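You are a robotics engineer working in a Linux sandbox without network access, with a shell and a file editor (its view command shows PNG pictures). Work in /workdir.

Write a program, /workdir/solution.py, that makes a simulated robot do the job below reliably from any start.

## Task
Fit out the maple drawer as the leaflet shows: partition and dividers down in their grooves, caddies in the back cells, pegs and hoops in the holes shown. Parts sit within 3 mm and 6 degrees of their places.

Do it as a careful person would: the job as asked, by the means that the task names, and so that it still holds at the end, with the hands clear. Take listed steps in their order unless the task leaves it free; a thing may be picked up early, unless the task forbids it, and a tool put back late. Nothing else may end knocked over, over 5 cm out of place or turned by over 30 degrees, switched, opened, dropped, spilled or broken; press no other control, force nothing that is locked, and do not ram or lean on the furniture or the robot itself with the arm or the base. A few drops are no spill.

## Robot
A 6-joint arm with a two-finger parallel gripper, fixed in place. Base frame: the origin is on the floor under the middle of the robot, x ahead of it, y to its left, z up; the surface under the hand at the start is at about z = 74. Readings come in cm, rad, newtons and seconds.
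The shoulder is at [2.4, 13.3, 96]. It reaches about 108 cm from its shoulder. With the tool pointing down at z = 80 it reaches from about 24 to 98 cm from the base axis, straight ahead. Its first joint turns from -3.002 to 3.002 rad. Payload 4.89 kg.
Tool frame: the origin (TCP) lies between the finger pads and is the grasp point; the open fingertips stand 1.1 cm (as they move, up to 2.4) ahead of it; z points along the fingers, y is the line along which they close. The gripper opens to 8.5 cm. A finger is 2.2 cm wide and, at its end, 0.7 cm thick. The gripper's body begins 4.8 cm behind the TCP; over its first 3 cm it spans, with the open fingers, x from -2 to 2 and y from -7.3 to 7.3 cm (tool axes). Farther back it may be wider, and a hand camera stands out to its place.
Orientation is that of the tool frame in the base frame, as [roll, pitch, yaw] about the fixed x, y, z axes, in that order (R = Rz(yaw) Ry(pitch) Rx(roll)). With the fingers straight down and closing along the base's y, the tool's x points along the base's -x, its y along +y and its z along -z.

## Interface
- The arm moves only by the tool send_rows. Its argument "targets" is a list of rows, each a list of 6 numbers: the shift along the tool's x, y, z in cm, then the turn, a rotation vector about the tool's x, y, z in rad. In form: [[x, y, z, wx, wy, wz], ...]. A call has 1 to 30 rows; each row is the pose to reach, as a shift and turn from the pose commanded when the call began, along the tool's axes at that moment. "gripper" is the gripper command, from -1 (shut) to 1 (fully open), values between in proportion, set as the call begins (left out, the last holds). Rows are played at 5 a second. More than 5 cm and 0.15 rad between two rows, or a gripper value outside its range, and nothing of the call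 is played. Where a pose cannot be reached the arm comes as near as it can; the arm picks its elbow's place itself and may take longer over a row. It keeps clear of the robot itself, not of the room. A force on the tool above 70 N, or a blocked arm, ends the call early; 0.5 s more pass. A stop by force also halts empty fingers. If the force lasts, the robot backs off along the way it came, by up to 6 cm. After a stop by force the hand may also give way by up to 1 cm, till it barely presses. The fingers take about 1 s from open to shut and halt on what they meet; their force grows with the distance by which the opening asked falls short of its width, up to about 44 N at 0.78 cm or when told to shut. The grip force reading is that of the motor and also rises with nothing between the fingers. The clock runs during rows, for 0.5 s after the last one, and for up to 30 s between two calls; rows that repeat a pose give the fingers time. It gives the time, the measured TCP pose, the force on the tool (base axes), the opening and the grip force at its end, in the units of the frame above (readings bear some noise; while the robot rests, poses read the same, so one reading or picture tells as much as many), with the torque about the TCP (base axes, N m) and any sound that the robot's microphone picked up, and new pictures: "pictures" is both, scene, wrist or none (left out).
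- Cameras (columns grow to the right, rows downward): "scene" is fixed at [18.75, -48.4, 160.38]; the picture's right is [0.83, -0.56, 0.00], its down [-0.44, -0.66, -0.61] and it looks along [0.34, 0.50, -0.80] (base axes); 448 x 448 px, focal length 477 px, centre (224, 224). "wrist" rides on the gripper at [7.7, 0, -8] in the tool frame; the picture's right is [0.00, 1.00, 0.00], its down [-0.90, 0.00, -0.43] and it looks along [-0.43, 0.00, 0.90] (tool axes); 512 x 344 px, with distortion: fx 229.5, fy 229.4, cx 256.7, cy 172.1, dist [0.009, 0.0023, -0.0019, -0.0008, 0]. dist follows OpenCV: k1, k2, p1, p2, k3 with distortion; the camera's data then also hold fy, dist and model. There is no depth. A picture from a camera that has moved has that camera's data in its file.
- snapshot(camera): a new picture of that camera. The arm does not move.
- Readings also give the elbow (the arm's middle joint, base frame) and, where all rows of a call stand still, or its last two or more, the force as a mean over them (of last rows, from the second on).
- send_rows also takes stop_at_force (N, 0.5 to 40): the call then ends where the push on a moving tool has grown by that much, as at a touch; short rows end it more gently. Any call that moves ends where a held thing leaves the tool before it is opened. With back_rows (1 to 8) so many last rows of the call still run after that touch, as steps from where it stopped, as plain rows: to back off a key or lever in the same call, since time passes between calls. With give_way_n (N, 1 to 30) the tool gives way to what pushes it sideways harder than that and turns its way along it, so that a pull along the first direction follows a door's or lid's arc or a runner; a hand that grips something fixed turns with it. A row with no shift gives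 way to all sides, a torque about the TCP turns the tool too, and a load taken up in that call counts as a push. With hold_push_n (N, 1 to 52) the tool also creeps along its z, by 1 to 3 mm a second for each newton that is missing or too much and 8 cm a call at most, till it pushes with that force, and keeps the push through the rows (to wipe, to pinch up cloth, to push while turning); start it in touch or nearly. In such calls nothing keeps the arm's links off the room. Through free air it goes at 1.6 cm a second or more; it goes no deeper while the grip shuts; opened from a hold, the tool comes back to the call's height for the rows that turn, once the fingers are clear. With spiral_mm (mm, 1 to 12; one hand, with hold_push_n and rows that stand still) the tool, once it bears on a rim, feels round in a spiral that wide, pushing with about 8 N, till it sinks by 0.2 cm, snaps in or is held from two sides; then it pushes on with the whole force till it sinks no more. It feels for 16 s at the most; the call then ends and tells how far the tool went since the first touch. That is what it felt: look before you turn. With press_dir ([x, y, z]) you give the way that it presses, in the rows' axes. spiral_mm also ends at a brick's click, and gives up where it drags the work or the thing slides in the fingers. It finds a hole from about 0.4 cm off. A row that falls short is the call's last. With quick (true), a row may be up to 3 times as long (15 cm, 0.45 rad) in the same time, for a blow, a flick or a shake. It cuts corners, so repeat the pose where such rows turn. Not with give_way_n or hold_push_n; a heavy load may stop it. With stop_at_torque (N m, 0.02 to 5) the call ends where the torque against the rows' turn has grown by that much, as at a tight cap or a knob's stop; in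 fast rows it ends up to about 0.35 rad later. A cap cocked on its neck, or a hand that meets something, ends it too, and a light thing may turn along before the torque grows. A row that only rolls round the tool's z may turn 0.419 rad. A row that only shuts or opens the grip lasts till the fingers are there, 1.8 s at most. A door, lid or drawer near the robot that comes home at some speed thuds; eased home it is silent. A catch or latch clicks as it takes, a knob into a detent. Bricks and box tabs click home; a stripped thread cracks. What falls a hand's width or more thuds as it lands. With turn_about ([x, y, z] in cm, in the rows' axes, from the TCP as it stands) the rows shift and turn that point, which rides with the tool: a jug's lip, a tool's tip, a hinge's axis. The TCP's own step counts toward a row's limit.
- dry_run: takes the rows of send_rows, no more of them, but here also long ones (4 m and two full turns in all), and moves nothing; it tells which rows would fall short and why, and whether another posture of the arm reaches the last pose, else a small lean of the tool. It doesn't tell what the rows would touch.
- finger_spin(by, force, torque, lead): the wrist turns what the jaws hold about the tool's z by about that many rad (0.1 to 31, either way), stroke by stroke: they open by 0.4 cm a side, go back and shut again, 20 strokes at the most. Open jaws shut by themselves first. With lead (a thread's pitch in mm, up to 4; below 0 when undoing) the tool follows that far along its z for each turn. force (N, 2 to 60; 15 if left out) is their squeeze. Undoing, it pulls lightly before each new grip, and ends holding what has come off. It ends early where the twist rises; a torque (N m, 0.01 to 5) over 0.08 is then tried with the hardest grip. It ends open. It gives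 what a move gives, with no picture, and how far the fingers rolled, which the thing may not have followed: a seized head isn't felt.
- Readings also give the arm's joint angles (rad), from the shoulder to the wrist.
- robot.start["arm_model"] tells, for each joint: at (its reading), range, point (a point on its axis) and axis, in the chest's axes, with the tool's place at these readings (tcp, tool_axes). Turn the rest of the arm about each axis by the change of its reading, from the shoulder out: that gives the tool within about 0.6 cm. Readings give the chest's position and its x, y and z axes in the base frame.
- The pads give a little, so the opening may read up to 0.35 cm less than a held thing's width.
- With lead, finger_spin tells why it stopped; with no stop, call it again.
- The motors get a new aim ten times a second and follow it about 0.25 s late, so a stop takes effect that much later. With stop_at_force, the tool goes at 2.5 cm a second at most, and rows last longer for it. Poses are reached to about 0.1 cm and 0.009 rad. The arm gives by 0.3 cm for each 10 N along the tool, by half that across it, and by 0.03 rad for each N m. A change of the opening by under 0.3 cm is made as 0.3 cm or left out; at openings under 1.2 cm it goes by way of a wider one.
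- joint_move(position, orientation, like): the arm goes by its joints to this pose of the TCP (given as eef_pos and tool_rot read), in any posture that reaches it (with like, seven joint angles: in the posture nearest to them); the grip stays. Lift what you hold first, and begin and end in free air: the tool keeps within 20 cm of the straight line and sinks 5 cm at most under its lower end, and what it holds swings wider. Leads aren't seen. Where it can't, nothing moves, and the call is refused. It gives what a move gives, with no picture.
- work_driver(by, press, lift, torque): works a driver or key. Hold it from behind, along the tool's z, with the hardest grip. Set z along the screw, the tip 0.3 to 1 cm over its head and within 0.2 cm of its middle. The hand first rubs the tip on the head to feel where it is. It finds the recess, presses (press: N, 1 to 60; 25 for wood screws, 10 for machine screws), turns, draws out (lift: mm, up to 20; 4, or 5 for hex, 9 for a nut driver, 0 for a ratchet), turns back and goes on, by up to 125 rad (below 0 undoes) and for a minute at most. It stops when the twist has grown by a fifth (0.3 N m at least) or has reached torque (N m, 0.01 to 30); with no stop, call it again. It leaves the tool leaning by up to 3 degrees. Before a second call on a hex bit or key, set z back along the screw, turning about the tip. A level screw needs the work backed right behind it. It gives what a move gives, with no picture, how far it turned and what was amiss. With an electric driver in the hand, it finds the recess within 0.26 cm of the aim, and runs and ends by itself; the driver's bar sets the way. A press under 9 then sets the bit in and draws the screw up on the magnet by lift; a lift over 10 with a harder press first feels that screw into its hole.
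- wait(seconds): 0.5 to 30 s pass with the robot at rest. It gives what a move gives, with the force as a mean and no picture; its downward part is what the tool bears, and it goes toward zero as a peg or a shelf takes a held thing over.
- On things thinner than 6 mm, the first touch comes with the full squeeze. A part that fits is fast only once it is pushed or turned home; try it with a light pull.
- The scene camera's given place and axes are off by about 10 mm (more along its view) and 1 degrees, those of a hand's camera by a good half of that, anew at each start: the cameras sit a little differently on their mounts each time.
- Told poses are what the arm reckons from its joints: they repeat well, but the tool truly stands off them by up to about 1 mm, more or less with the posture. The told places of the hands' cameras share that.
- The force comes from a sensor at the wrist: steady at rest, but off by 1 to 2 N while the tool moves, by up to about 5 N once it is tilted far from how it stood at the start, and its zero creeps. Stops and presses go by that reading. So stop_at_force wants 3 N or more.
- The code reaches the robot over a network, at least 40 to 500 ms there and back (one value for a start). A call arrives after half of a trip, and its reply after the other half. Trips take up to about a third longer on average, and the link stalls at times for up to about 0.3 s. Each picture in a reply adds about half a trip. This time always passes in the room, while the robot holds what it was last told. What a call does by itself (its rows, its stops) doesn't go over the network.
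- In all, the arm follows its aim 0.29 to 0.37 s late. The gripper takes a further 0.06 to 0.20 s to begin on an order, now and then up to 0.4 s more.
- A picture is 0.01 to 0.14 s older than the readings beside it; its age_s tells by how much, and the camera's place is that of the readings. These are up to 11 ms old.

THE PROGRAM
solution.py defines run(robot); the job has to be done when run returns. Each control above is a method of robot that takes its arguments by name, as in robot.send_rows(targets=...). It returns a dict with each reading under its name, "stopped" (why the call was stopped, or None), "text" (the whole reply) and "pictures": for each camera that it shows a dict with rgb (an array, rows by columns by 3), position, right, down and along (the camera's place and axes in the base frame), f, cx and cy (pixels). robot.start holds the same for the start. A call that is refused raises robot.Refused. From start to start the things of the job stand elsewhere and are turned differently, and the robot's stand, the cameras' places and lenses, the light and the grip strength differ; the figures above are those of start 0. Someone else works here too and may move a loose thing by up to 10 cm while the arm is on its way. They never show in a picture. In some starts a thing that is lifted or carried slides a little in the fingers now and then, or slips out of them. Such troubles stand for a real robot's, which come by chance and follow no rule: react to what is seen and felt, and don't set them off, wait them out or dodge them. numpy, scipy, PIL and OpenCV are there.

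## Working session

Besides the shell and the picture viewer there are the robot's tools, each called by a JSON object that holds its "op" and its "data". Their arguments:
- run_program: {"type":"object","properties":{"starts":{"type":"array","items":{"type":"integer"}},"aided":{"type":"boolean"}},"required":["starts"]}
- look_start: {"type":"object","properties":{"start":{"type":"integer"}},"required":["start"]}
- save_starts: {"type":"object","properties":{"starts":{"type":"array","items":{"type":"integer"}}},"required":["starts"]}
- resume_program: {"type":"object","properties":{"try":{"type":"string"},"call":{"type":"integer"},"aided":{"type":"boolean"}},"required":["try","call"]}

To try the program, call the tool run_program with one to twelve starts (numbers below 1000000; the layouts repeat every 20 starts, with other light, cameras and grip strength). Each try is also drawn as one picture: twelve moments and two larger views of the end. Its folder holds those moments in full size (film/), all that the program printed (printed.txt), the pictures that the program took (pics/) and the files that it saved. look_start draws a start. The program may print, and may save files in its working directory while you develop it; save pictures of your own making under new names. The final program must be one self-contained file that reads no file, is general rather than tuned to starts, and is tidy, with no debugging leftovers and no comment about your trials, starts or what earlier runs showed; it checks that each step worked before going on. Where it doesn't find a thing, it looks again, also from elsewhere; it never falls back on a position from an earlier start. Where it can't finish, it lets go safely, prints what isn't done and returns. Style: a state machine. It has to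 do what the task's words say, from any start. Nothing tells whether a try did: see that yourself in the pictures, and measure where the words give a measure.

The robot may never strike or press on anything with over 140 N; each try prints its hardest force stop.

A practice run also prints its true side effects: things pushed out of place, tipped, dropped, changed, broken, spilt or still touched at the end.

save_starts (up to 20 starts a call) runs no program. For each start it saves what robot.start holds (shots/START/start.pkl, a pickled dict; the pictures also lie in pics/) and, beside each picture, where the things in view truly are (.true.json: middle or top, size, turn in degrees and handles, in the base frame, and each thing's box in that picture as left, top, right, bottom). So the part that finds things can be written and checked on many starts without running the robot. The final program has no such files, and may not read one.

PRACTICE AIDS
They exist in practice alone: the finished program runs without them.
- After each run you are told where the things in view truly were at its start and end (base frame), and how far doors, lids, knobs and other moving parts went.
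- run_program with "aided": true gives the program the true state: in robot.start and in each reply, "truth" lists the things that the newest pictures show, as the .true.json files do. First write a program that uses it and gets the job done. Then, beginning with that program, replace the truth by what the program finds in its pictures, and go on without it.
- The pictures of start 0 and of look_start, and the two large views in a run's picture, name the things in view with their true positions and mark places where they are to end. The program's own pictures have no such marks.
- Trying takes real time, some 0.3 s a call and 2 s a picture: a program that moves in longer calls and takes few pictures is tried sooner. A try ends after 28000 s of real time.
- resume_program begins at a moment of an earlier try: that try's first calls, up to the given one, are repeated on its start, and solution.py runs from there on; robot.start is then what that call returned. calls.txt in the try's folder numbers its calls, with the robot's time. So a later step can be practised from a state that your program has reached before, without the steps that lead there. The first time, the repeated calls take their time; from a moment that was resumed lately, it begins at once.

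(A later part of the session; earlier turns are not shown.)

```bash
cd /workdir; ls; ls dev; cat dev/mk.sh; wc -l src/*; awk 'length>120 {print FILENAME": "FNR": "length}' src/*
```

```text
dev
log.txt
pics
runs
shots
solution.py
src
start0
a1.py
a2.py
a3.py
a4.py
a5.py
a6.py
a7.py
base.py
base2.py
build.sh
c0.npy
c1.py
c2.py
c3.py
c4.py
cache
cal0.py
cal_007.pkl
cal_008_start28.pkl
cal_008_start29.pkl
cal_008_start30.pkl
cal_008_start31.pkl
cal_008_start32.pkl
cal_008_start33.pkl
cal_008_start34.pkl
cal_008_start35.pkl
cal_008_start36.pkl
cal_008_start37.pkl
cal_008_start38.pkl
cal_008_start39.pkl
cal_s40.pkl
cal_s41.pkl
cal_s42.pkl
cal_s43.pkl
cal_s44.pkl
cal_s45.pkl
cal_s46.pkl
cal_s47.pkl
cal_s48.pkl
cal_s49.pkl
cal_s50.pkl
cal_s51.pkl
cal_s52.pkl
cal_s53.pkl
cal_s54.pkl
cal_s55.pkl
cal_s56.pkl
cal_s57.pkl
cal_s58.pkl
cal_s59.pkl
col.py
cols.pkl
d1.py
d2.py
d3.py
d4.py
d5.py
d6.py
d7.py
d8.py
data.py
devlog.py
drop.py
e.py
e1.py
e2.py
e3.py
e4.py
ed.py
ev.sh
exp1.py
exp2.py
exp3.py
fake.py
fs.py
g1.py
g2.py
g3.py
geo.py
held.pkl
kin.py
kinds.py
lg.sh
lib.py
m1.py
m2.py
m3.py
m4.py
m5.py
m6.py
m_a.png
m_b.png
mk.sh
mont.py
o.txt
o1.txt
o2.txt
o3.txt
q1.py
q2.py
q3.py
rec.py
rp.py
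s1.py
s2.py
s3.py
set_all.py
set_b.py
set_s.py
show.py
showc.py
sim.py
src_013
src_015
src_019
src_020
src_021
sum1.py
sv.py
t.png
t1.png
t1.py
t10.py
t11.py
t12.py
t13.py
t14.py
t15.py
t15a.txt
t15b.txt
t16.py
t17.py
t18.py
t19.py
t2.png
t2.py
t3.png
t3.py
t4.png
t4.py
t5.py
t6.py
t7.py
t8.py
t9.py
tail.py
u1.py
u10.py
u11.py
u12.py
u13.py
u14.py
u2.py
u3.py
u4.py
u5.py
u6.py
u7.py
u8.py
u9.py
v1.py
v10.py
v2.py
v3.py
v4.py
v5.py
v6.py
v7.py
v8.py
v9.py
vw.py
w.py
w_40.pkl
w_41.pkl
w_42.pkl
w_43.pkl
w_44.pkl
w_45.pkl
w_46.pkl
w_47.pkl
w_48.pkl
w_49.pkl
w_a.png
w_b.png
#!/bin/bash
# mk.sh dev|final [extra dev files]
cd /workdir; F="src/a_base.py src/b_arm.py src/b2_shapes.py src/c_camera.py src/d_fit.py src/e_drawer.py src/f_search.py src/g_world.py src/h_plan.py src/i_job.py"
m=$1; shift
if [ $m = dev ]; then cat $F dev/devlog.py "$@" dev/tail.py > solution.py; else cat $F | grep -v '#dev$' > solution.py; fi
python -c "compile(open('solution.py').read(),'s','exec')"; wc -l solution.py
   111 src/a_base.py
   211 src/b2_shapes.py
   122 src/b_arm.py
   117 src/c_camera.py
    76 src/d_fit.py
    82 src/e_drawer.py
   182 src/f_search.py
   466 src/g_world.py
   313 src/h_plan.py
   445 src/i_job.py
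  2125 total
src/c_camera.py: 108: 121
src/g_world.py: 276: 282
src/g_world.py: 301: 218
src/g_world.py: 383: 206
src/g_world.py: 462: 241
src/h_plan.py: 106: 126
src/h_plan.py: 275: 148
src/i_job.py: 31: 184
src/i_job.py: 176: 121
src/i_job.py: 210: 126
src/i_job.py: 237: 214
src/i_job.py: 357: 160
src/i_job.py: 371: 164
```

```bash
cd /workdir; cat src/i_job.py
```

```text
# ------------------------------------------------------------------------------ the job

# Camera places, points to look at and yaws of the hand that cover the table within the arm's reach.
SURVEY = [((48, 15, 124), (60, 15), 0), ((36, -24, 114), (42, -22), -0.3), ((55, -6, 112), (58, -8), -1.5),
          ((58, -32, 112), (61, -38), -1.5), ((66, -28, 112), (83, -28), -0.3), ((68, 6, 114), (88, 2), 0),
          ((70, 30, 112), (68, 42), 1.4), ((46, 54, 112), (60, 44), 0.3)]
CLOSE_VIEWS = [((0, -8, 25), 1.4), ((-12, 0, 23), 0), ((0, -3, 25), -1.4)]
WIGGLES = (0.14, 0.22, 0.32)


class Stuck(Exception):
    """The job cannot go on."""


class Job:
    """The state machine. Each state is a method that returns the next state, or None at the end."""

    def __init__(self, robot):
        self.robot, self.arm, self.world = robot, Arm(robot), World()
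        self.planner = Planner(self.arm, self.world)
        self.tries = collections.Counter()
        self.slot = self.part = self.plan = self.aside = self.hold = self.target = self.stirred = None
        self.sighting, self.first_hold, self.loose = [], None, False

    def run(self):
        state = self.survey
        try:
            while state:
                self.robot.tag = state.__name__; log("%6.1f" % self.arm.reply["clock"], state.__name__, self.slot.name if self.slot else "", self.arm.pose.p, "w", self.arm.width)  #dev
                state = state()
        except (Stuck, self.robot.Refused) as trouble:
            self.give_up(trouble)

    # Helpers of the states.

    def count(self, what, most):
        """Count another try at something for the present slot."""
        key = what, SLOTS.index(self.slot) if self.slot else None
        self.tries[key] += 1
        if self.tries[key] > most:
            raise Stuck(f"could not {what}")
        return self.tries[key]

    def picture(self):
        reply = {**self.arm.reply, **self.robot.snapshot(camera="wrist")}
        set_truth(reply)  #dev
        return View(reply, self.world.lens)

    def holding(self):
        """Whether the part is still in the fingers; it is taken to move with them."""
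        if self.hold:
            self.part.pose = self.arm.pose @ self.hold
        return bool(self.hold) and self.arm.width > 0.25

    def travel(self, end, width=None):
        first, second = self.planner.route(end, self.part if self.holding() else None)
        return self.arm.move(first, first, second, end, rest=2, width=width)

    def look_from(self, eye, target, yaw):
        pose = self.planner.viewpoint(np.array(eye, float), np.array(target, float), yaw)
        if pose:
            self.travel(self.planner.route(pose, self.part if self.holding() else None)[1])
        return self.picture()

    def look_over_table(self, attempt=1):
        shift = np.array([-4, 5, 3]) * (attempt - 1)
        return [self.look_from(eye + shift, (*target, PEGBOARD_Z), yaw) for eye, target, yaw in SURVEY]

    def look_around(self, point, radius, height, count=4):
        heading = self.arm.posture(Frame(point, DOWN))[0]
        target = np.r_[point[:2], max(point[2], TABLE_Z + 3)]
        yaws = heading + np.linspace(-2.3, 2.3, count) * (1 if self.arm.split(self.arm.aim)[6] < heading else -1)
        return [self.look_from(target + spin(yaw) @ [-radius, 0, height], target, yaw) for yaw in yaws]

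    def let_go(self):
        self.hold, self.world.failures, self.world.blocked = None, [], []
        self.arm.jaws(min(self.arm.width + 1.0, WIDEST))
        self.arm.move(self.arm.aim.backed(2), self.arm.aim.backed(HOVER + 1), stride=2.0, rest=2)

    def lose(self):
        """Forget the part. One that has slipped out of the fingers did so a little way back, and has fallen."""
        log("   LOSE", self.arm.pose.p, self.arm.reply["stopped"], self.arm.reply.get("heard"))  #dev
        if self.hold:
            self.world.suspect(self.plan.pick.p)
            back = (self.plan.pick.p - self.arm.pose.p) * [1, 1, 0]
            self.part.pose = self.part.pose.shifted(unit(back) * min(norm(back), 5)).at_height(TABLE_Z)
        self.hold = None
        self.world.forget(self.part)
        return self.search

    def height(self):
        """How far the held part is above its goal."""
        return self.arm.pose.p[2] - self.target.p[2]

    def goals(self):
        return self.aside or self.world.goals(self.slot)

    def aim_at(self, goals):
        """Set the tool's target for the held part from what is known now; False if there is none."""
        self.hold = self.arm.pose.inverse() @ self.part.pose
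        planners = self.planner, self.planner.bolder()
        targets = (planner.place(self.part, self.hold, self.arm.width, goals)[1] for planner in planners)
        self.target = next(filter(None, targets), None)
        return bool(self.target)

    def aim_aside(self, berth=True):
        """Set a target for putting the held part down, to take it anew; False if there is none."""
        asides = itertools.islice(self.planner.asides(self.part), 0 if berth else 1, None)
        self.aside = next((poses for poses in asides if poses and self.aim_at(poses)), None)
        return bool(self.aside)

    def measure(self):
        """Look at the held part and the drawer together; False if the part is gone or the drawer has moved."""
        if not self.holding():
            return False
        view = self.picture()
        self.world.track_held(self.part, view, self.loose)
        found = self.world.track_drawer([view])
        return (self.aim_at([nearest(self.goals(), self.part.pose)]) or self.aim_at(self.goals())) and found

    def pinned(self):
        """Whether the held part is a hoop that is to be stood in holes."""
        return self.part.kind is HOOPS and (self.target @ self.hold).R[2, 2] > 0.9

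    def pins_in(self, margin):
        """Whether a picture shows the held peg or hoop in its holes."""
        part, view = self.part, self.picture()
        if part.kind is PEGS:
            return self.world.sits(part, self.slot, [view])
        goal, seen = nearest(self.goals(), part.pose), self.world.track_held(part, view, True)
        log("   pins", seen, *(part.pose(HOOP_PINS) - goal(HOOP_PINS)))  #dev
        return seen and norm(part.pose(HOOP_PINS) - goal(HOOP_PINS)).max() < margin

    def plumb(self):
        """Make up for what is still wrong with the tool's turn, so that the part's lowest end comes down true."""
        shape, pose = self.part.shape, self.target @ self.hold
        foot = self.hold(shape.middle - np.abs(pose.R[2]) @ shape.size / 2 * pose.R[2])
        self.target = Frame(self.target(foot) - self.arm.pose.R @ foot, self.arm.aim.R)

    def wiggle(self, radius):
        """Circle with a light push on the part, so that it drops over the edge that it has caught on."""
        middle, hold = self.arm.aim.at_height(self.arm.pose.p[2] - 0.2) @ self.hold, self.hold.inverse()
        twist = radius / 20 * (self.part.kind in (HOOPS, CADDIES))
        poses = [Frame(middle.p + spin(phase) @ [radius, 0, 0], spin(twist * np.sin(2 * phase)) @ middle.R) @ hold
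                 for phase in np.linspace(0, 2.5 * np.pi, 11)]
        self.arm.play([middle @ hold] + poses + [middle @ hold])

    # The states.

    def survey(self):
        """Look over the table, learn the camera from the pegboard, and find all things."""
        attempt = self.count("find the drawer", 3)
        views = self.look_over_table(attempt)
        guesses = [guess for view in views for guess in grid_guesses(view, 1)]
        if not guesses:
            return self.survey
        grid = max(guesses, key=lambda guess: len(guess[1].holes))[0].p
        views += [self.look_from(grid + offset, grid, yaw) for offset, yaw in CLOSE_VIEWS]
        self.world.lens.mount = np.zeros(6)
        self.world.drawer = calibrate(views, self.world.lens)
        if not self.world.drawer:
            return self.survey
        log("  mount", self.world.lens.mount, "drawer", self.world.drawer.p, self.world.drawer.yaw)  #dev
        self.world.table = Table(views)
        self.world.update(views[:len(SURVEY) + 1])
        if any(map(self.world.missing, STOCK)):
            self.world.update(self.look_over_table(attempt + 1))
        self.world.table.add(self.world.things())
        self.world.berths += [(HOOP, part.pose @ Frame(HOOP.foot)) for part in self.world.parts
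                              if part.kind is HOOPS and not part.askew]
        return self.choose

    def choose(self):
        """Choose a part, and how to take it: one that has fallen into the drawer, or one for the leaflet's next step."""
        world = self.world
        if self.stirred is not None:
            return self.review
        if not world.empty_slots():
            return self.inspect
        loose = [part for part in world.parts if not part.slot and part.kind not in FIXTURES]
        self.slot = ([world.next_slot(part) for part in loose if world.in_drawer(part)] + world.empty_slots())[0]
        parts = [part for part in loose if part.kind is self.slot.kind]
        if not any(world.missing(slot.kind) for slot in world.empty_slots()):
            world.lost = []
        elif self.tries["misses"] < 4:
            return self.search
        self.plan = self.planner.plan(parts)
        if not self.plan:
            world.lost, world.failures, world.blocked = world.lost or [part.middle for part in parts], [], []
            return self.search
        self.part, self.slot, self.tries["misses"] = self.plan.part, world.next_slot(self.plan.part), 0
        if isinstance(self.plan, Shove):
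            return self.shove
        self.aside = self.plan.aside
        return self.approach

    def shove(self):
        """Push or drag a fallen part, which the fingers cannot get round, clear of its neighbours."""
        self.count(f"push the {self.slot.name} clear", 6)
        arm, (part, start, end, drags) = self.arm, self.plan
        way = (end.p - start.p) * [1, 1, 0]
        self.travel(start.backed(HOVER), 0)
        if arm.feel(start):
            if not drags:
                arm.move(end, stride=0.25, stop_at_force=8)
            elif not arm.feel(start.backed(-2.5), 4):
                arm.play(arm.between(arm.aim, arm.aim.shifted(way), max(0.2, norm(way) / 29), 1), hold_push_n=4)
            log("   shoved", drags, arm.pose.p - start.p, end.p - start.p, arm.force, (arm.reply["stopped"] or "")[:50])  #dev
            part.pose = part.pose.shifted((arm.pose.p - start.p) * [1, 1, 0])
            arm.move(arm.aim.shifted(UP if drags else -unit(way)))
        arm.move(arm.aim.backed(HOVER), stride=2.0)
        return self.lose()

    def review(self):
        """Look at where a fallen part was taken from, since that may have upset its neighbours."""
        point, self.stirred = self.stirred, None
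        self.world.update(self.look_around(point, 13, 29), point)
        return self.choose

    def search(self):
        """Look again for what is missing: where it may be, there from closer, all over the table, in the drawer."""
        attempt = self.count(f"find a {self.slot.name} that can be taken", 16)
        world, (rounds, step) = self.world, divmod(self.tries["misses"], 4)
        if step == 2 or not world.lost:
            world.update(self.look_over_table(1 + attempt % 2))
        else:
            point = world.drawer([0, 9, 0]) if step == 3 else world.lost[-1 - rounds % len(world.lost)]
            world.update(self.look_around(point, *((9, 24, 5) if step == 1 else (13, 29))), point, rounds > 0)
        self.tries["misses"] += 1
        return self.choose

    def approach(self):
        """Hover over the part and see where it is now."""
        self.count(f"get at the {self.slot.name}", 16)
        log("   plan cost %.2f" % self.plan.cost, "grip", self.plan.grip.tool.p, "lean %.2f" % angle(self.plan.pick.R[:, 2], -UP), "open", self.plan.opening, "roll %.2f" % self.arm.posture(self.plan.pick)[1])  #dev
        self.travel(self.plan.pick.backed(HOVER), self.plan.opening)
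        self.sighting = [self.picture()]
        if not self.world.track(self.part, self.sighting):
            return self.lose()
        grips = self.part.kind.all_grips if self.aside else self.part.kind.grips
        plans = (planner.pick(self.part, self.goals(), grips) for planner in (self.planner, self.planner.bolder()))
        before, self.plan = self.plan, next(filter(None, plans), None)
        if not self.plan:
            return self.choose
        change = before.pick.step_to(self.plan.pick)
        return self.grasp if norm(change[:3]) < 1.5 and norm(change[3:]) < 0.3 else self.approach

    def grasp(self):
        """Put the fingers round the part, check that it is between them, and close them."""
        arm, part, pick = self.arm, self.part, self.plan.pick
        if part.askew or part.pose.R[2, 2] < 0.9:
            self.world.failures.append((part.middle, self.plan.grip.width))
        arm.move(pick.backed(4.0), pick.backed(3.0), stride=2.0, rest=0, width=self.plan.opening)
        reached = arm.feel(pick)
        log("   at pick", arm.pose.step_to(pick) * [1, 1, 1, 1e3, 1e3, 1e3], (arm.reply["stopped"] or "")[:60])  #dev
        seen = self.world.track(part, [self.picture()], self.sighting, 0.3)
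        step = min((arm.pose.step_to(part.pose @ way @ self.plan.grip.tool) for way in part.kind.sames), key=norm)
        if not seen or (np.abs(step[:3]) > [0.6, 0.4, 0.5]).any():
            self.world.blocked += [] if reached else [pick]
            arm.move(arm.aim.backed(HOVER), stride=2.0)
            return self.lose()
        arm.jaws(0)
        log("   closed", arm.width, "step", step)  #dev
        if abs(arm.width - self.plan.grip.width) > 0.35:
            arm.jaws(self.plan.opening)
            arm.move(arm.aim.backed(HOVER), stride=2.0)
            return self.lose()
        self.hold = self.first_hold = Frame().nudged(step * [1, 0, 1, 0, 1, 0]) @ self.plan.grip.tool.inverse()
        self.loose = arm.width > 5 if part.kind in BOARDS else part.askew or arm.width < 1
        self.stirred = part.middle if part.askew and self.planner.neighbours(part) else None
        part.views, part.slot = [], None
        return self.carry

    def carry(self):
        """Lift the part and take it to above its goal."""
        self.count(f"carry the {self.slot.name}", 24)
        if self.holding() and (self.aim_at(self.goals()) or self.aim_aside()):
            step = self.arm.pose.step_to(self.target)
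            if not self.aside and norm(step[:2]) < 0.5 and abs(step[2]) < 1.5 and norm(step[3:]) < 0.1:
                return self.insert
            if self.pinned() and self.arm.width < 1 and 0.8 > self.part.pose.R[2, 2] > -0.3:
                self.arm.move(*self.planner.uprighting(self.part), rest=0)
                log("   stood up", self.holding(), self.part.pose.R[2], self.arm.stopped)  #dev
            self.arm.move(self.arm.aim.raised(2.0), stride=1.2, rest=0)
        if self.holding() and self.target:
            self.travel(self.planner.route(self.target.raised(self.part.kind.entry + 2.5), self.part)[1])
        if not self.holding():
            return self.lose()
        if not self.target:
            raise Stuck(f"could not bring the {self.slot.name} to its place")
        return self.carry if self.arm.stopped else self.set_aside if self.aside and not self.pinned() else self.align

    def set_aside(self):
        """Put the part down by feel, to take it anew with a better grip. A board has to drop into the rack's slot."""
        arm, part = self.arm, self.part
        self.measure()
        if self.holding() and self.target:
            arm.move(self.target.at_height(arm.aim.p[2]), self.target.raised(4.0), stride=2.0, rest=0)
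            arm.settle(self.target.raised(2.8), 0.006)
            self.measure()
        if not (self.holding() and self.target):
            return self.carry
        self.plumb()
        for offset in (0, 0.25, -0.25, 0.5, -0.5):
            aim = self.target.shifted(offset * (self.target @ self.hold).R[:, 1])
            arm.move(arm.aim.at_height(aim.p[2] + 2.5), aim.raised(2.5), stride=1.0)
            arm.feel(aim.raised(-1.0), 4)
            log("   aside %.2f" % self.height(), part.pose.R[2], arm.force, (arm.reply["stopped"] or "")[:50])  #dev
            if not self.holding():
                return self.lose()
            if self.height() < 0.8 or part.kind not in BOARDS:
                self.let_go()
                part.views = [self.picture()]
                seen = self.world.track(part, self.look_around(part.middle, 13, 29, 3))
                return self.choose if seen else self.lose()
        return self.carry

    def align(self):
        """Bring the part just above its place, by what the camera shows of both."""
        self.count(f"line up the {self.slot.name}", 16)
        tolerances = [0.008, 0.008, self.part.kind.play]
        for attempt in range(4):
            if not self.measure():
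                return self.reorient if self.holding() else self.lose()
            hover = self.target.raised(self.part.kind.entry + 1.2)
            log("   off", hover.p - self.arm.pose.p, turn_vector(hover.R @ self.arm.pose.R.T) * 1e3)  #dev
            near = norm(hover.p - self.arm.pose.p) < 0.3
            if attempt and near and (attempt > 1 or self.arm.turned_as(hover, tolerances)):
                break
            if self.height() > self.part.kind.entry + 3.5:
                self.arm.move(hover.at_height(self.arm.aim.p[2]), hover.raised(1.0), stride=2.0, rest=0)
            if not self.holding() or not self.arm.settle(hover, tolerances):
                return self.carry
        return self.insert

    def reorient(self):
        """Look for the drawer from higher up, with the part in the hand."""
        self.count(f"find the drawer for the {self.slot.name}", 3)
        views = self.look_around(self.world.drawer([0, 6, 0]), 12, 36)
        if self.holding() and not self.world.track_drawer(views):
            self.world.find_drawer(views)
        return self.carry

    def insert(self):
        """Lower the part by feel, and search in small circles where it catches."""
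        arm, kind = self.arm, self.part.kind
        attempt = self.count(f"get the {self.slot.name} down into its place", 10)
        self.plumb()
        arm.move(self.target.raised(min(self.height(), kind.entry + 0.7)), rest=0)
        if kind in BOARDS and attempt > 1 and self.height() > kind.entry:
            arm.move(self.target.raised(kind.entry), stride=0.3, rest=2)
            self.wiggle(WIGGLES[(attempt - 2) % 3])
        for caught in range(4):
            arm.feel(arm.aim.at_height(self.target.p[2] - 0.5), 4 + 2 * caught)
            log("   down %.2f" % self.height(), (arm.pose.p - self.target.p)[:2], arm.force, arm.reply["wrist_torque"], (arm.reply["stopped"] or "")[:50])  #dev
            if not self.holding():
                return self.lose()
            if self.height() < (1.5 if kind.entry > 1.5 else 0.28 if caught < 3 else 0.65):
                doubtful = kind is PEGS and caught or kind is HOOPS and (caught or self.loose)
                if doubtful and not self.pins_in(0.45 + 0.08 * attempt):
                    break
                return self.centre
            if caught == 3 or kind in BOARDS and self.height() > 3.6:
                break
            if kind is PEGS or kind is HOOPS and caught == 1:
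                arm.play([arm.aim] * 10, hold_push_n=10, spiral_mm=3 + caught, press_dir=list(-arm.aim.R[2]))
            else:
                self.wiggle(WIGGLES[caught])
            log("   searched %.2f" % self.height(), (arm.pose.p - self.target.p)[:2], arm.force, arm.reply["wrist_torque"], (arm.reply["stopped"] or "")[:70])  #dev
        arm.move(arm.aim.at_height(self.target.p[2] + kind.entry + 3), stride=1.0, rest=2)
        if kind not in BOARDS:
            self.hold, self.loose = self.first_hold, kind is HOOPS or not self.loose
        if not self.holding():
            return self.lose()
        if kind in BOARDS:
            return self.straighten
        return self.carry if attempt % 3 == 0 and self.aim_aside(not self.aside) else self.align

    def straighten(self):
        """Press a board that has caught, and so may have swung in the fingers, lightly onto the drawer's flat rim."""
        arm, part = self.arm, self.part
        rims = [self.world.drawer @ rim.raised(part.shape.size[2]) @ way for rim in RIMS for way in BOTH_WAYS]
        if self.aim_at(rims) and arm.move(self.target.raised(3.0), stride=3.0):
            arm.feel(self.target.raised(-2.0), 12)
            arm.move(arm.aim.raised(-0.2), rest=3)
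            log("   on rim %.2f" % self.height(), arm.force, (arm.reply["stopped"] or "")[:50])  #dev
            if self.holding():
                self.hold = arm.pose.inverse() @ part.pose.at_height(rims[0].p[2] - 0.1)
        if self.holding() and self.count(f"straighten the {self.slot.name}", 9) % 3 == 0:
            self.aim_aside()
        return self.carry

    def centre(self):
        """Slide a board in its grooves till its notches are where the cross dividers will come down."""
        arm, world = self.arm, self.world
        for _ in range(4 * (self.part.kind in (PARTITIONS, LONGS))):
            views = [self.picture()]
            if not (self.holding() and world.track_drawer(views)):
                break
            shift = world.drawer.local(world.fit_seated(self.part, self.slot, views).p)[0]
            log("   centre %.2f" % shift)  #dev
            if abs(shift) < 0.05:
                break
            aim = arm.aim.shifted(-np.clip(shift, -0.25, 0.25) * world.drawer.R[:, 0])
            arm.move(aim.raised(0.5), aim, stride=0.5, rest=2)
        return self.release if self.holding() else self.lose()

    def release(self):
        """Let go, back off, and check that the part sits in its place."""
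        self.let_go()
        views = [self.picture()]
        self.world.track_drawer(views)
        if self.aside:
            self.part.pose = nearest(self.aside, self.part.pose)
            return self.choose if self.world.track(self.part, views) else self.lose()
        if not self.world.sits(self.part, self.slot, views):
            return self.lose()
        self.world.seat(self.part, self.slot)
        return self.choose

    def inspect(self):
        """Look at the finished drawer from four sides, and go back to whatever is out of place."""
        self.count("get all parts to stay in their places", 3)
        middle = self.world.drawer([0, 9, 0])
        self.world.update(self.look_around(middle, 12, 31), middle)
        if self.world.empty_slots():
            return self.choose
        print("All parts sit in their places.")
        return None

    def give_up(self, trouble):
        """Put down what the hand holds, draw back, and tell what is left to do."""
        log("GIVE UP", trouble)  #dev
        if self.holding():
            self.arm.feel(self.arm.aim.at_height(TABLE_Z + 2.5))
            self.let_go()
        self.arm.move(self.arm.drawn_in(self.arm.aim.at_height(max(self.arm.aim.p[2], TABLE_Z + 22))))
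        left = collections.Counter(slot.name for slot in self.world.empty_slots())
        print(f"Stopped: {trouble}. Not in place:", ", ".join(f"{count} x {name}" for name, count in left.items()))


def run(robot):
    Job(robot).run()
```

```bash
cd /workdir; cat src/h_plan.py
```

```text
# ------------------------------------------------------------------------------ planning

HOVER, WIDEST = 6.5, 8.5
SIGHT = np.array([-0.3, 0.0, 0.954])
Plan = collections.namedtuple("Plan", "cost part grip pick opening aside", defaults=[None] * 5)
Shove = collections.namedtuple("Shove", "part start end drags")


def fits_round(shape, grip, opening):
    """Whether the open hand stays clear of the shape that it is to grip."""
    hand = hand_shape(round(opening, 1))
    return min(shape.solid.distance(grip.tool(hand.skin)).min(),
               hand.solid.distance(grip.tool.local(shape.skin)).min()) > 0.15


def alike(tool, other):
    """Whether two poses of the tool put the fingers in about the same places."""
    return norm(tool.p - other.p) < 1.2 and np.abs(np.diag(tool.R.T @ other.R)).min() > 0.98


def remembered(items):
    """An iterator whose copies share what has been worked out once."""
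    return itertools.tee(items, 1)[0]


class Planner:
    """Chooses grips and ways that the arm reaches and that keep clear of things; with a slack, less strictly."""

    def __init__(self, arm, world, slack=0.0):
        self.arm, self.world, self.slack = arm, world, slack

    def bolder(self):
        return Planner(self.arm, self.world, 0.3)

    def strain(self, tool, lift):
        """How far the wrist has to roll for a pose of the tool; infinite if the arm cannot work there."""
        if not all(self.arm.reaches(pose, 0.7 - self.slack) for pose in (tool, tool.backed(HOVER), tool.raised(lift))):
            return np.inf
        return 0.04 * self.arm.posture(tool)[1] ** 2

    def crowding(self, tool, widths, obstacles):
        """How near the hand comes to things at a pose and on its way there; infinite if it would touch."""
        gap = np.inf
        for width, back in [(width, 0) for width in widths] + [(max(widths), 2), (max(widths), 5)]:
            gap = min(gap, obstacles.gap(hand_shape(round(width, 1)), tool.backed(back)))
            if gap < 0.1 - self.slack:
                return np.inf
        wrist = self.arm.wrist_points(tool)
        if min(obstacles.solid.distance(wrist).min(), wrist[:, 2].min() - TABLE_Z) < 7.5 - 2 * self.slack:
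            return np.inf
        return 1.5 * max(1.2 - gap, 0) ** 2

    def best_tool(self, tools, widths, obstacles, lift, bound):
        """The cost and the pose of the best of these tool poses, if it costs less than the bound."""
        best = bound, None
        leans = np.arccos(np.clip([-tool.R[2, 2] for tool in tools], -1, 1))
        costs = 2 * leans ** 2 + 0.5 * leans + [0.08 * (3 - np.sum(tool.R * self.arm.aim.R)) for tool in tools]
        for index in np.argsort(costs):
            tool, cost = tools[index], costs[index]
            if cost < best[0] and leans[index] < 1.3 + self.slack / 4:
                cost += self.strain(tool, lift)
                cost += self.crowding(tool, widths, obstacles) if cost < best[0] else 0
                best = (cost, tool) if cost < best[0] else best
        return best

    def place(self, part, hold, width, goals, obstacles=None, bound=np.inf):
        """The cost and the tool's pose for putting a part, held this way, on the best of the goals."""
        tools = [goal @ hold.inverse() for goal in goals]
        tools = [tool for tool in tools if tool.R[2] @ CAMERA_ON_TOOL > 3 - 3 * self.slack]
        obstacles = obstacles or Obstacles(self.world.things(part))
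        return self.best_tool(tools, [min(width + 1, WIDEST)], obstacles, part.kind.entry + 2, bound)

    def take(self, part, pose, grip, obstacles, bound=np.inf):
        """The best plan for closing the fingers on a part in a pose with a given grip; or None."""
        best, tools = Plan(bound), [pose @ way @ grip.tool for way in part.kind.sames]
        tools = [tool for tool in tools if not any(alike(tool, other) for other in self.world.blocked)]
        if not tools or sum(width == grip.width and norm(place - pose(part.shape.middle)) < 3
                            for place, width in self.world.failures) > 2:
            return None
        for spare, extra in ((2.0, 0.0), (1.1, 0.8)):
            opening, least = min(grip.width + spare, WIDEST), grip.cost + extra
            if least < best.cost:
                cost, tool = self.best_tool(tools, [opening, grip.width], obstacles, 3, best.cost - least)
                if tool and fits_round(part.shape, grip, opening):
                    best = Plan(least + cost, part, grip, tool, opening)
        return best if best.part else None

    def pick(self, part, goals, grips, pose=None):
        """The best plan for taking a part, as it is or from another pose, to one of the goals; or None."""
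        best, obstacles = Plan(np.inf), Obstacles(self.world.things(part))
        for grip in grips:
            plan = grip.cost < best.cost and self.take(part, pose or part.pose, grip, obstacles, best.cost)
            if plan:
                cost, end = self.place(part, grip.tool.inverse(), grip.width, goals, obstacles, best.cost - plan.cost)
                best = plan._replace(cost=plan.cost + cost) if end else best
        return best if best.part else None

    def berths(self, part):
        """Poses in the places that parts came from: as supplied, and for a board in the rack also on its end."""
        shape, others = part.shape, Obstacles(self.world.things(part)[2:])
        slots = [slot for owner, slot in self.world.berths if abs(owner.size[1] - shape.size[1]) < 0.1]
        upright = [shape.lying(axes) for axes in HALF_TURNS[:2]]
        if part.kind not in BOARDS:
            return [slot @ pose for slot in slots for pose in upright if others.gap(shape, slot.raised(1.8) @ pose) > 0.7], []
        slots = sorted(slots, key=lambda slot: -others.gap(shape, slot.raised(1) @ upright[0]))[:1]
        on_end = [shape.lying(QUARTER_TURNS[3] @ axes).shifted(end * X) for axes in HALF_TURNS for end in (-6.4, 6.4)]
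        return [[slot @ pose for slot in slots for pose in poses if others.gap(shape, slot @ pose) > 0.7]
                for poses in (upright, on_end)]

    def clearings(self, part, lies):
        """Poses of a part that lies in one of these ways, at the two places with the most room around them."""
        table, obstacles, poses = self.world.table, Obstacles(self.world.things(part)), []
        points = table.points[np.abs(norm((table.points - self.arm.shoulder)[..., :2]) - 60) < 17]
        room = np.minimum(0.7 * table.room(points), obstacles.solid.distance(points + 0.5 * UP))
        for _ in range(2):
            point = points[room.argmax()]
            room[norm(points - point) < 20] = 0
            poses += [level(*point, yaw) @ part.shape.lying(axes) for axes in lies for yaw in np.arange(8) * np.pi / 4]
        return [pose for pose in poses if obstacles.gap(part.shape, pose.raised(1.0)) > 0.95
                and table.room(pose(part.shape.skin)).min() > 2]

    def asides(self, part):
        """Yields lists of poses to put a part down in: one move from its slot, two moves, flat, as it is."""
        kind, (upright, on_end), clearings = part.kind, self.berths(part), self.clearings(part, part.kind.lies)

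        def leading_to(ends, grips, poses):
            return [pose @ way for pose in poses if ends and self.pick(part, ends, grips, pose) for way in kind.sames]

        goals, ready = self.world.goals(self.world.next_slot(part)), []
        for poses in (upright, on_end if kind in BOARDS else clearings):
            poses = leading_to(goals, kind.grips, poses)
            ready += poses
            yield poses
        yield on_end if kind in BOARDS else leading_to(ready, kind.all_grips, clearings * (kind is not PEGS))
        yield [pose @ way for pose in clearings for way in kind.sames]
        yield self.clearings(part, [part.pose.R])

    def open_grips(self, part, pose):
        """The grips with which the fingers get round a part in a pose."""
        obstacles = Obstacles(self.world.things(part))
        return (grip for grip in part.kind.all_grips if self.take(part, pose, grip, obstacles))

    def detour(self, part, asides, pose=None):
        """A plan for putting a part aside, as it is or from another pose; or None."""
        grips = list(self.open_grips(part, pose or part.pose))
        for poses in copy.copy(asides) if grips else []:
            plan = poses and self.pick(part, poses, grips, pose)
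            if plan:
                return plan._replace(aside=poses)
        return None

    def slides(self, part, way, things=None):
        """Whether a part can go this way without pressing into what it touches or meeting anything else."""
        for thing in self.world.things(part) if things is None else things:
            obstacle = Obstacles([thing], -np.inf)
            gaps = [obstacle.gap(part.shape, part.pose.shifted(shift)) for shift in spaced(0 * way, way, 0.6)]
            if min(gaps) < (0.4 if gaps[0] > 0.7 else min(gaps[0], 0) - 0.25):
                return False
        return True

    def neighbours(self, part):
        """The caddies, hoops and pegs near a part that may be moved for its sake, the nearest first."""
        gaps = {other: other.shape.solid.distance(other.pose.local(part.pose(part.shape.skin))).min()
                for other in self.world.parts if other.kind in (CADDIES, HOOPS, PEGS) and other is not part
                and (self.world.in_drawer(part) or not other.slot)}
        return [other for other in sorted(gaps, key=gaps.get) if gaps[other] < 9]

    def put_away(self, others, part):
        """A plan for putting one of the others aside, the first that can be, well clear of a part; or None."""
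        near = Obstacles([(part.shape, part.pose)], -np.inf)

        def asides(other):
            return ([pose for pose in poses if near.gap(other.shape, pose) > 5] for poses in self.asides(other))

        return next(filter(None, (self.detour(other, remembered(asides(other))) for other in others)), None)

    def make_room(self, part, method):
        """A plan for putting aside a neighbour, so that a method of the planner will work for the part; or None."""
        near = self.neighbours(part)
        for count in range(len(near)):
            if method(Planner(self.arm, self.world.without(near[:count + 1]))):
                return self.put_away(near[count::-1], part)
        return None

    def passes(self, start, end, obstacles):
        """Whether the shut hand can go straight from one pose to another."""
        return all(self.strain(pose, 0) + self.crowding(pose, [0.0], obstacles) < np.inf
                   for pose in [start] + self.arm.between(start, end, 1.5, 1))

    def roll(self, part, way):
        """A plan for rolling a flat peg this way, as far as the fingertips stay on it; or None."""
        obstacles, axis = Obstacles(self.world.things(part)), part.pose.R[:, 2]
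        for behind, lean, shift, half in itertools.product((1.9, 1.3, 0.8), (0, 0.15, 0.3), (0, -1.5, 1.5), (0, np.pi)):
            tilt = turn(lean * cross(UP, way))
            touch = Frame(part.pose(PEG.pivot) + shift * axis + tilt @ ((1.1 - behind) * way + 0.98 * UP),
                          tilt @ hand_axes(np.arctan2(way[1], way[0]) + half)).backed(tip_reach(0))
            end = touch.shifted(2 * (behind - 0.15) * way)
            if self.passes(touch, end, obstacles):
                return self.slides(part, way) and Shove(part, touch.backed(1.2), end.backed(1.2), True)
        return None

    def roll_free(self, part):
        """A plan for rolling a flat peg toward the nearest place where the fingers can get round it; or None."""
        if part.kind is not PEGS or abs(part.pose.R[2, 2]) > 0.15:
            return None
        bare, ahead = Planner(self.arm, self.world.without(self.neighbours(part))), unit(cross(part.pose.R[:, 2], UP))
        ways = (side * length * ahead for length in np.arange(1.0, 10.0) for side in (-1, 1))
        way = next((unit(way) for way in ways
                    if bare.slides(part, way) and next(bare.open_grips(part, part.pose.shifted(way)), None)), None)
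        if way is None:
            return None
        return self.roll(part, way) or self.make_room(part, lambda planner: planner.roll(part, way))

    def stroke(self, part, way, drags):
        """A plan for moving a part this way with the shut fingers, pushing from behind or dragging from above."""
        obstacles, alone = Obstacles(self.world.things(part)), Obstacles([(part.shape, part.pose)])
        hand, heading, toward = hand_shape(0.0), np.arctan2(way[1], way[0]), -UP if drags else unit(way)
        for lean, depth, quarter in itertools.product((0, 0.28, -0.28), (0.7, 0.2), (1, 3, 0, 2)):
            axes = turn(lean * toward) @ hand_axes(heading + quarter * np.pi / 2)
            tool = Frame(part.pose(part.shape.pivot), axes).backed(tip_reach(0) - depth)
            poses = (tool.shifted(-back * toward) for back in np.arange(16, 0, -0.3))
            touch = next((pose for pose in poses if alone.gap(hand, pose) < 0.1), tool)
            start, end = touch.shifted(-1.2 * toward), touch.shifted(way)
            if self.passes(start, end, obstacles):
                return Shove(part, start, end, drags)
        return None

    def climb(self, part):
        """A plan for dragging a board that lies tilted against something low up onto it; or None."""
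        upward = part.pose.R[:, 2] * np.sign(part.pose.R[2, 2])
        if part.kind in BOARDS and 0.3 < upward[2] < 0.8 and self.slides(part, 3 * upward):
            return self.stroke(part, 4 * upward, True)
        return None

    def shoves(self, part):
        """Yields plans for moving a part along the ground, each with the pose that it leads to."""
        longest = part.pose.R[:, part.shape.size.argmax()]
        flat = part.kind in BOARDS and abs(part.pose.R[2, 1]) > 0.55
        for eighths, length in itertools.product(((0, 4), (2, 6, 1, 3, 5, 7)), (6.0, 9.5, 13.0)):
            for eighth in eighths:
                way = length * spin(np.arctan2(longest[1], longest[0]) + eighth * np.pi / 4) @ X
                if self.world.table.room(part.middle[None] + way)[0] > 7 and self.slides(part, way):
                    shove = self.stroke(part, way, False) or flat and self.stroke(part, way, True)
                    if shove:
                        yield shove, part.pose.shifted(way)

    def options(self, part):
        """Yields a plan for a part, or None, for each way of getting at it, from the simplest on."""
        slot, asides, shoves = self.world.next_slot(part), remembered(self.asides(part)), remembered(self.shoves(part))
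        above = (other for other in self.neighbours(part) if not self.slides(part, 8 * UP, [(other.shape, other.pose)]))
        yield part.askew and self.put_away(above, part)
        yield slot is self.world.empty_slots()[0] and self.pick(part, self.world.goals(slot), part.kind.grips)
        yield self.detour(part, asides)
        yield next((shove for shove, pose in copy.copy(shoves) if self.detour(part, asides, pose)), None)
        yield self.make_room(part, lambda planner: planner.detour(part, asides))
        yield self.roll_free(part)
        yield self.bolder().detour(part, asides)
        others = [shove for shove, _ in shoves]
        yield self.climb(part) or others and others[RANDOM.integers(len(others))]

    def plan(self, parts):
        """The simplest plan for one of these parts. Those in the drawer come first, those under others last."""
        def urgency(part):
            return not self.world.in_drawer(part), not self.slides(part, 6 * UP)

        def distance(part):
            return norm(part.middle - self.world.drawer(self.world.next_slot(part).pose.p))

        parts = sorted(parts, key=lambda part: (urgency(part), not part.askew, distance(part)))
        for _, group in itertools.groupby(parts, urgency):
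            group = list(group)  #dev
            for rank, plans in enumerate(itertools.zip_longest(*map(self.options, group))):
                log("   chose", rank, *["%s %s %s" % (p.middle, p.pose.R[2], bool(q)) for p, q in zip(group, plans) if q or rank and p.askew])  #dev
                if any(plans):
                    return next(filter(None, plans))
        return None

    def uprighting(self, hoop):
        """Tool poses that stand a held hoop up about its feet, so that its free leg cannot sag; if there is room."""
        axis, obstacles = hoop.pose.R[:, 2], Obstacles(self.world.things(hoop))
        poses = [hinged(hoop.pose(HOOP.foot), swing * unit(cross(axis, UP))).raised(0.8) @ self.arm.aim
                 for swing in np.linspace(0, angle(axis, UP), 16)]
        return poses * all(self.strain(pose, 0) + self.crowding(pose, [WIRE], obstacles) < np.inf for pose in poses)

    def route(self, end, held=None):
        """Waypoints that take the hand, and a part in it, over everything to a pose."""
        start, obstacles = self.arm.aim, Obstacles(self.world.things(held))
        body = np.concatenate([hand_shape(width).skin for width in (0.0, WIDEST)])
        if held:
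            body = np.concatenate([body, self.arm.pose.local(held.pose(held.shape.skin))])
        height = min(start.p[2], end.p[2])
        for _ in range(4):
            over = [self.arm.drawn_in(pose.at_height(max(height, pose.p[2]))) for pose in (start, end)]
            path = [over[0]] + self.arm.between(*over, 2.0, 0.1)
            rises = [pose.p[2] + obstacles.rise(pose(body)) + 2.6 for pose in path]
            if all(rise < pose.p[2] + 0.3 for rise, pose in zip(rises, path)):
                break
            height = max(rises)
        return over

    def viewpoint(self, eye, target, yaw):
        """A pose of the tool that puts the camera at the eye, or as near as it gets, looking at the target."""
        inward = unit((self.arm.shoulder - eye) * [1, 1, 0])
        for way in range(0, 60, 2):
            place, axes = eye + way * inward, hand_axes(yaw)
            sight, wanted = axes @ SIGHT, unit(target - place)
            axes = turn(unit(cross(sight, wanted)) * angle(sight, wanted)) @ axes
            pose = Frame(place - axes @ CAMERA_ON_TOOL, axes)
            if self.arm.reaches(pose, 1.5):
                return pose
        return None
```

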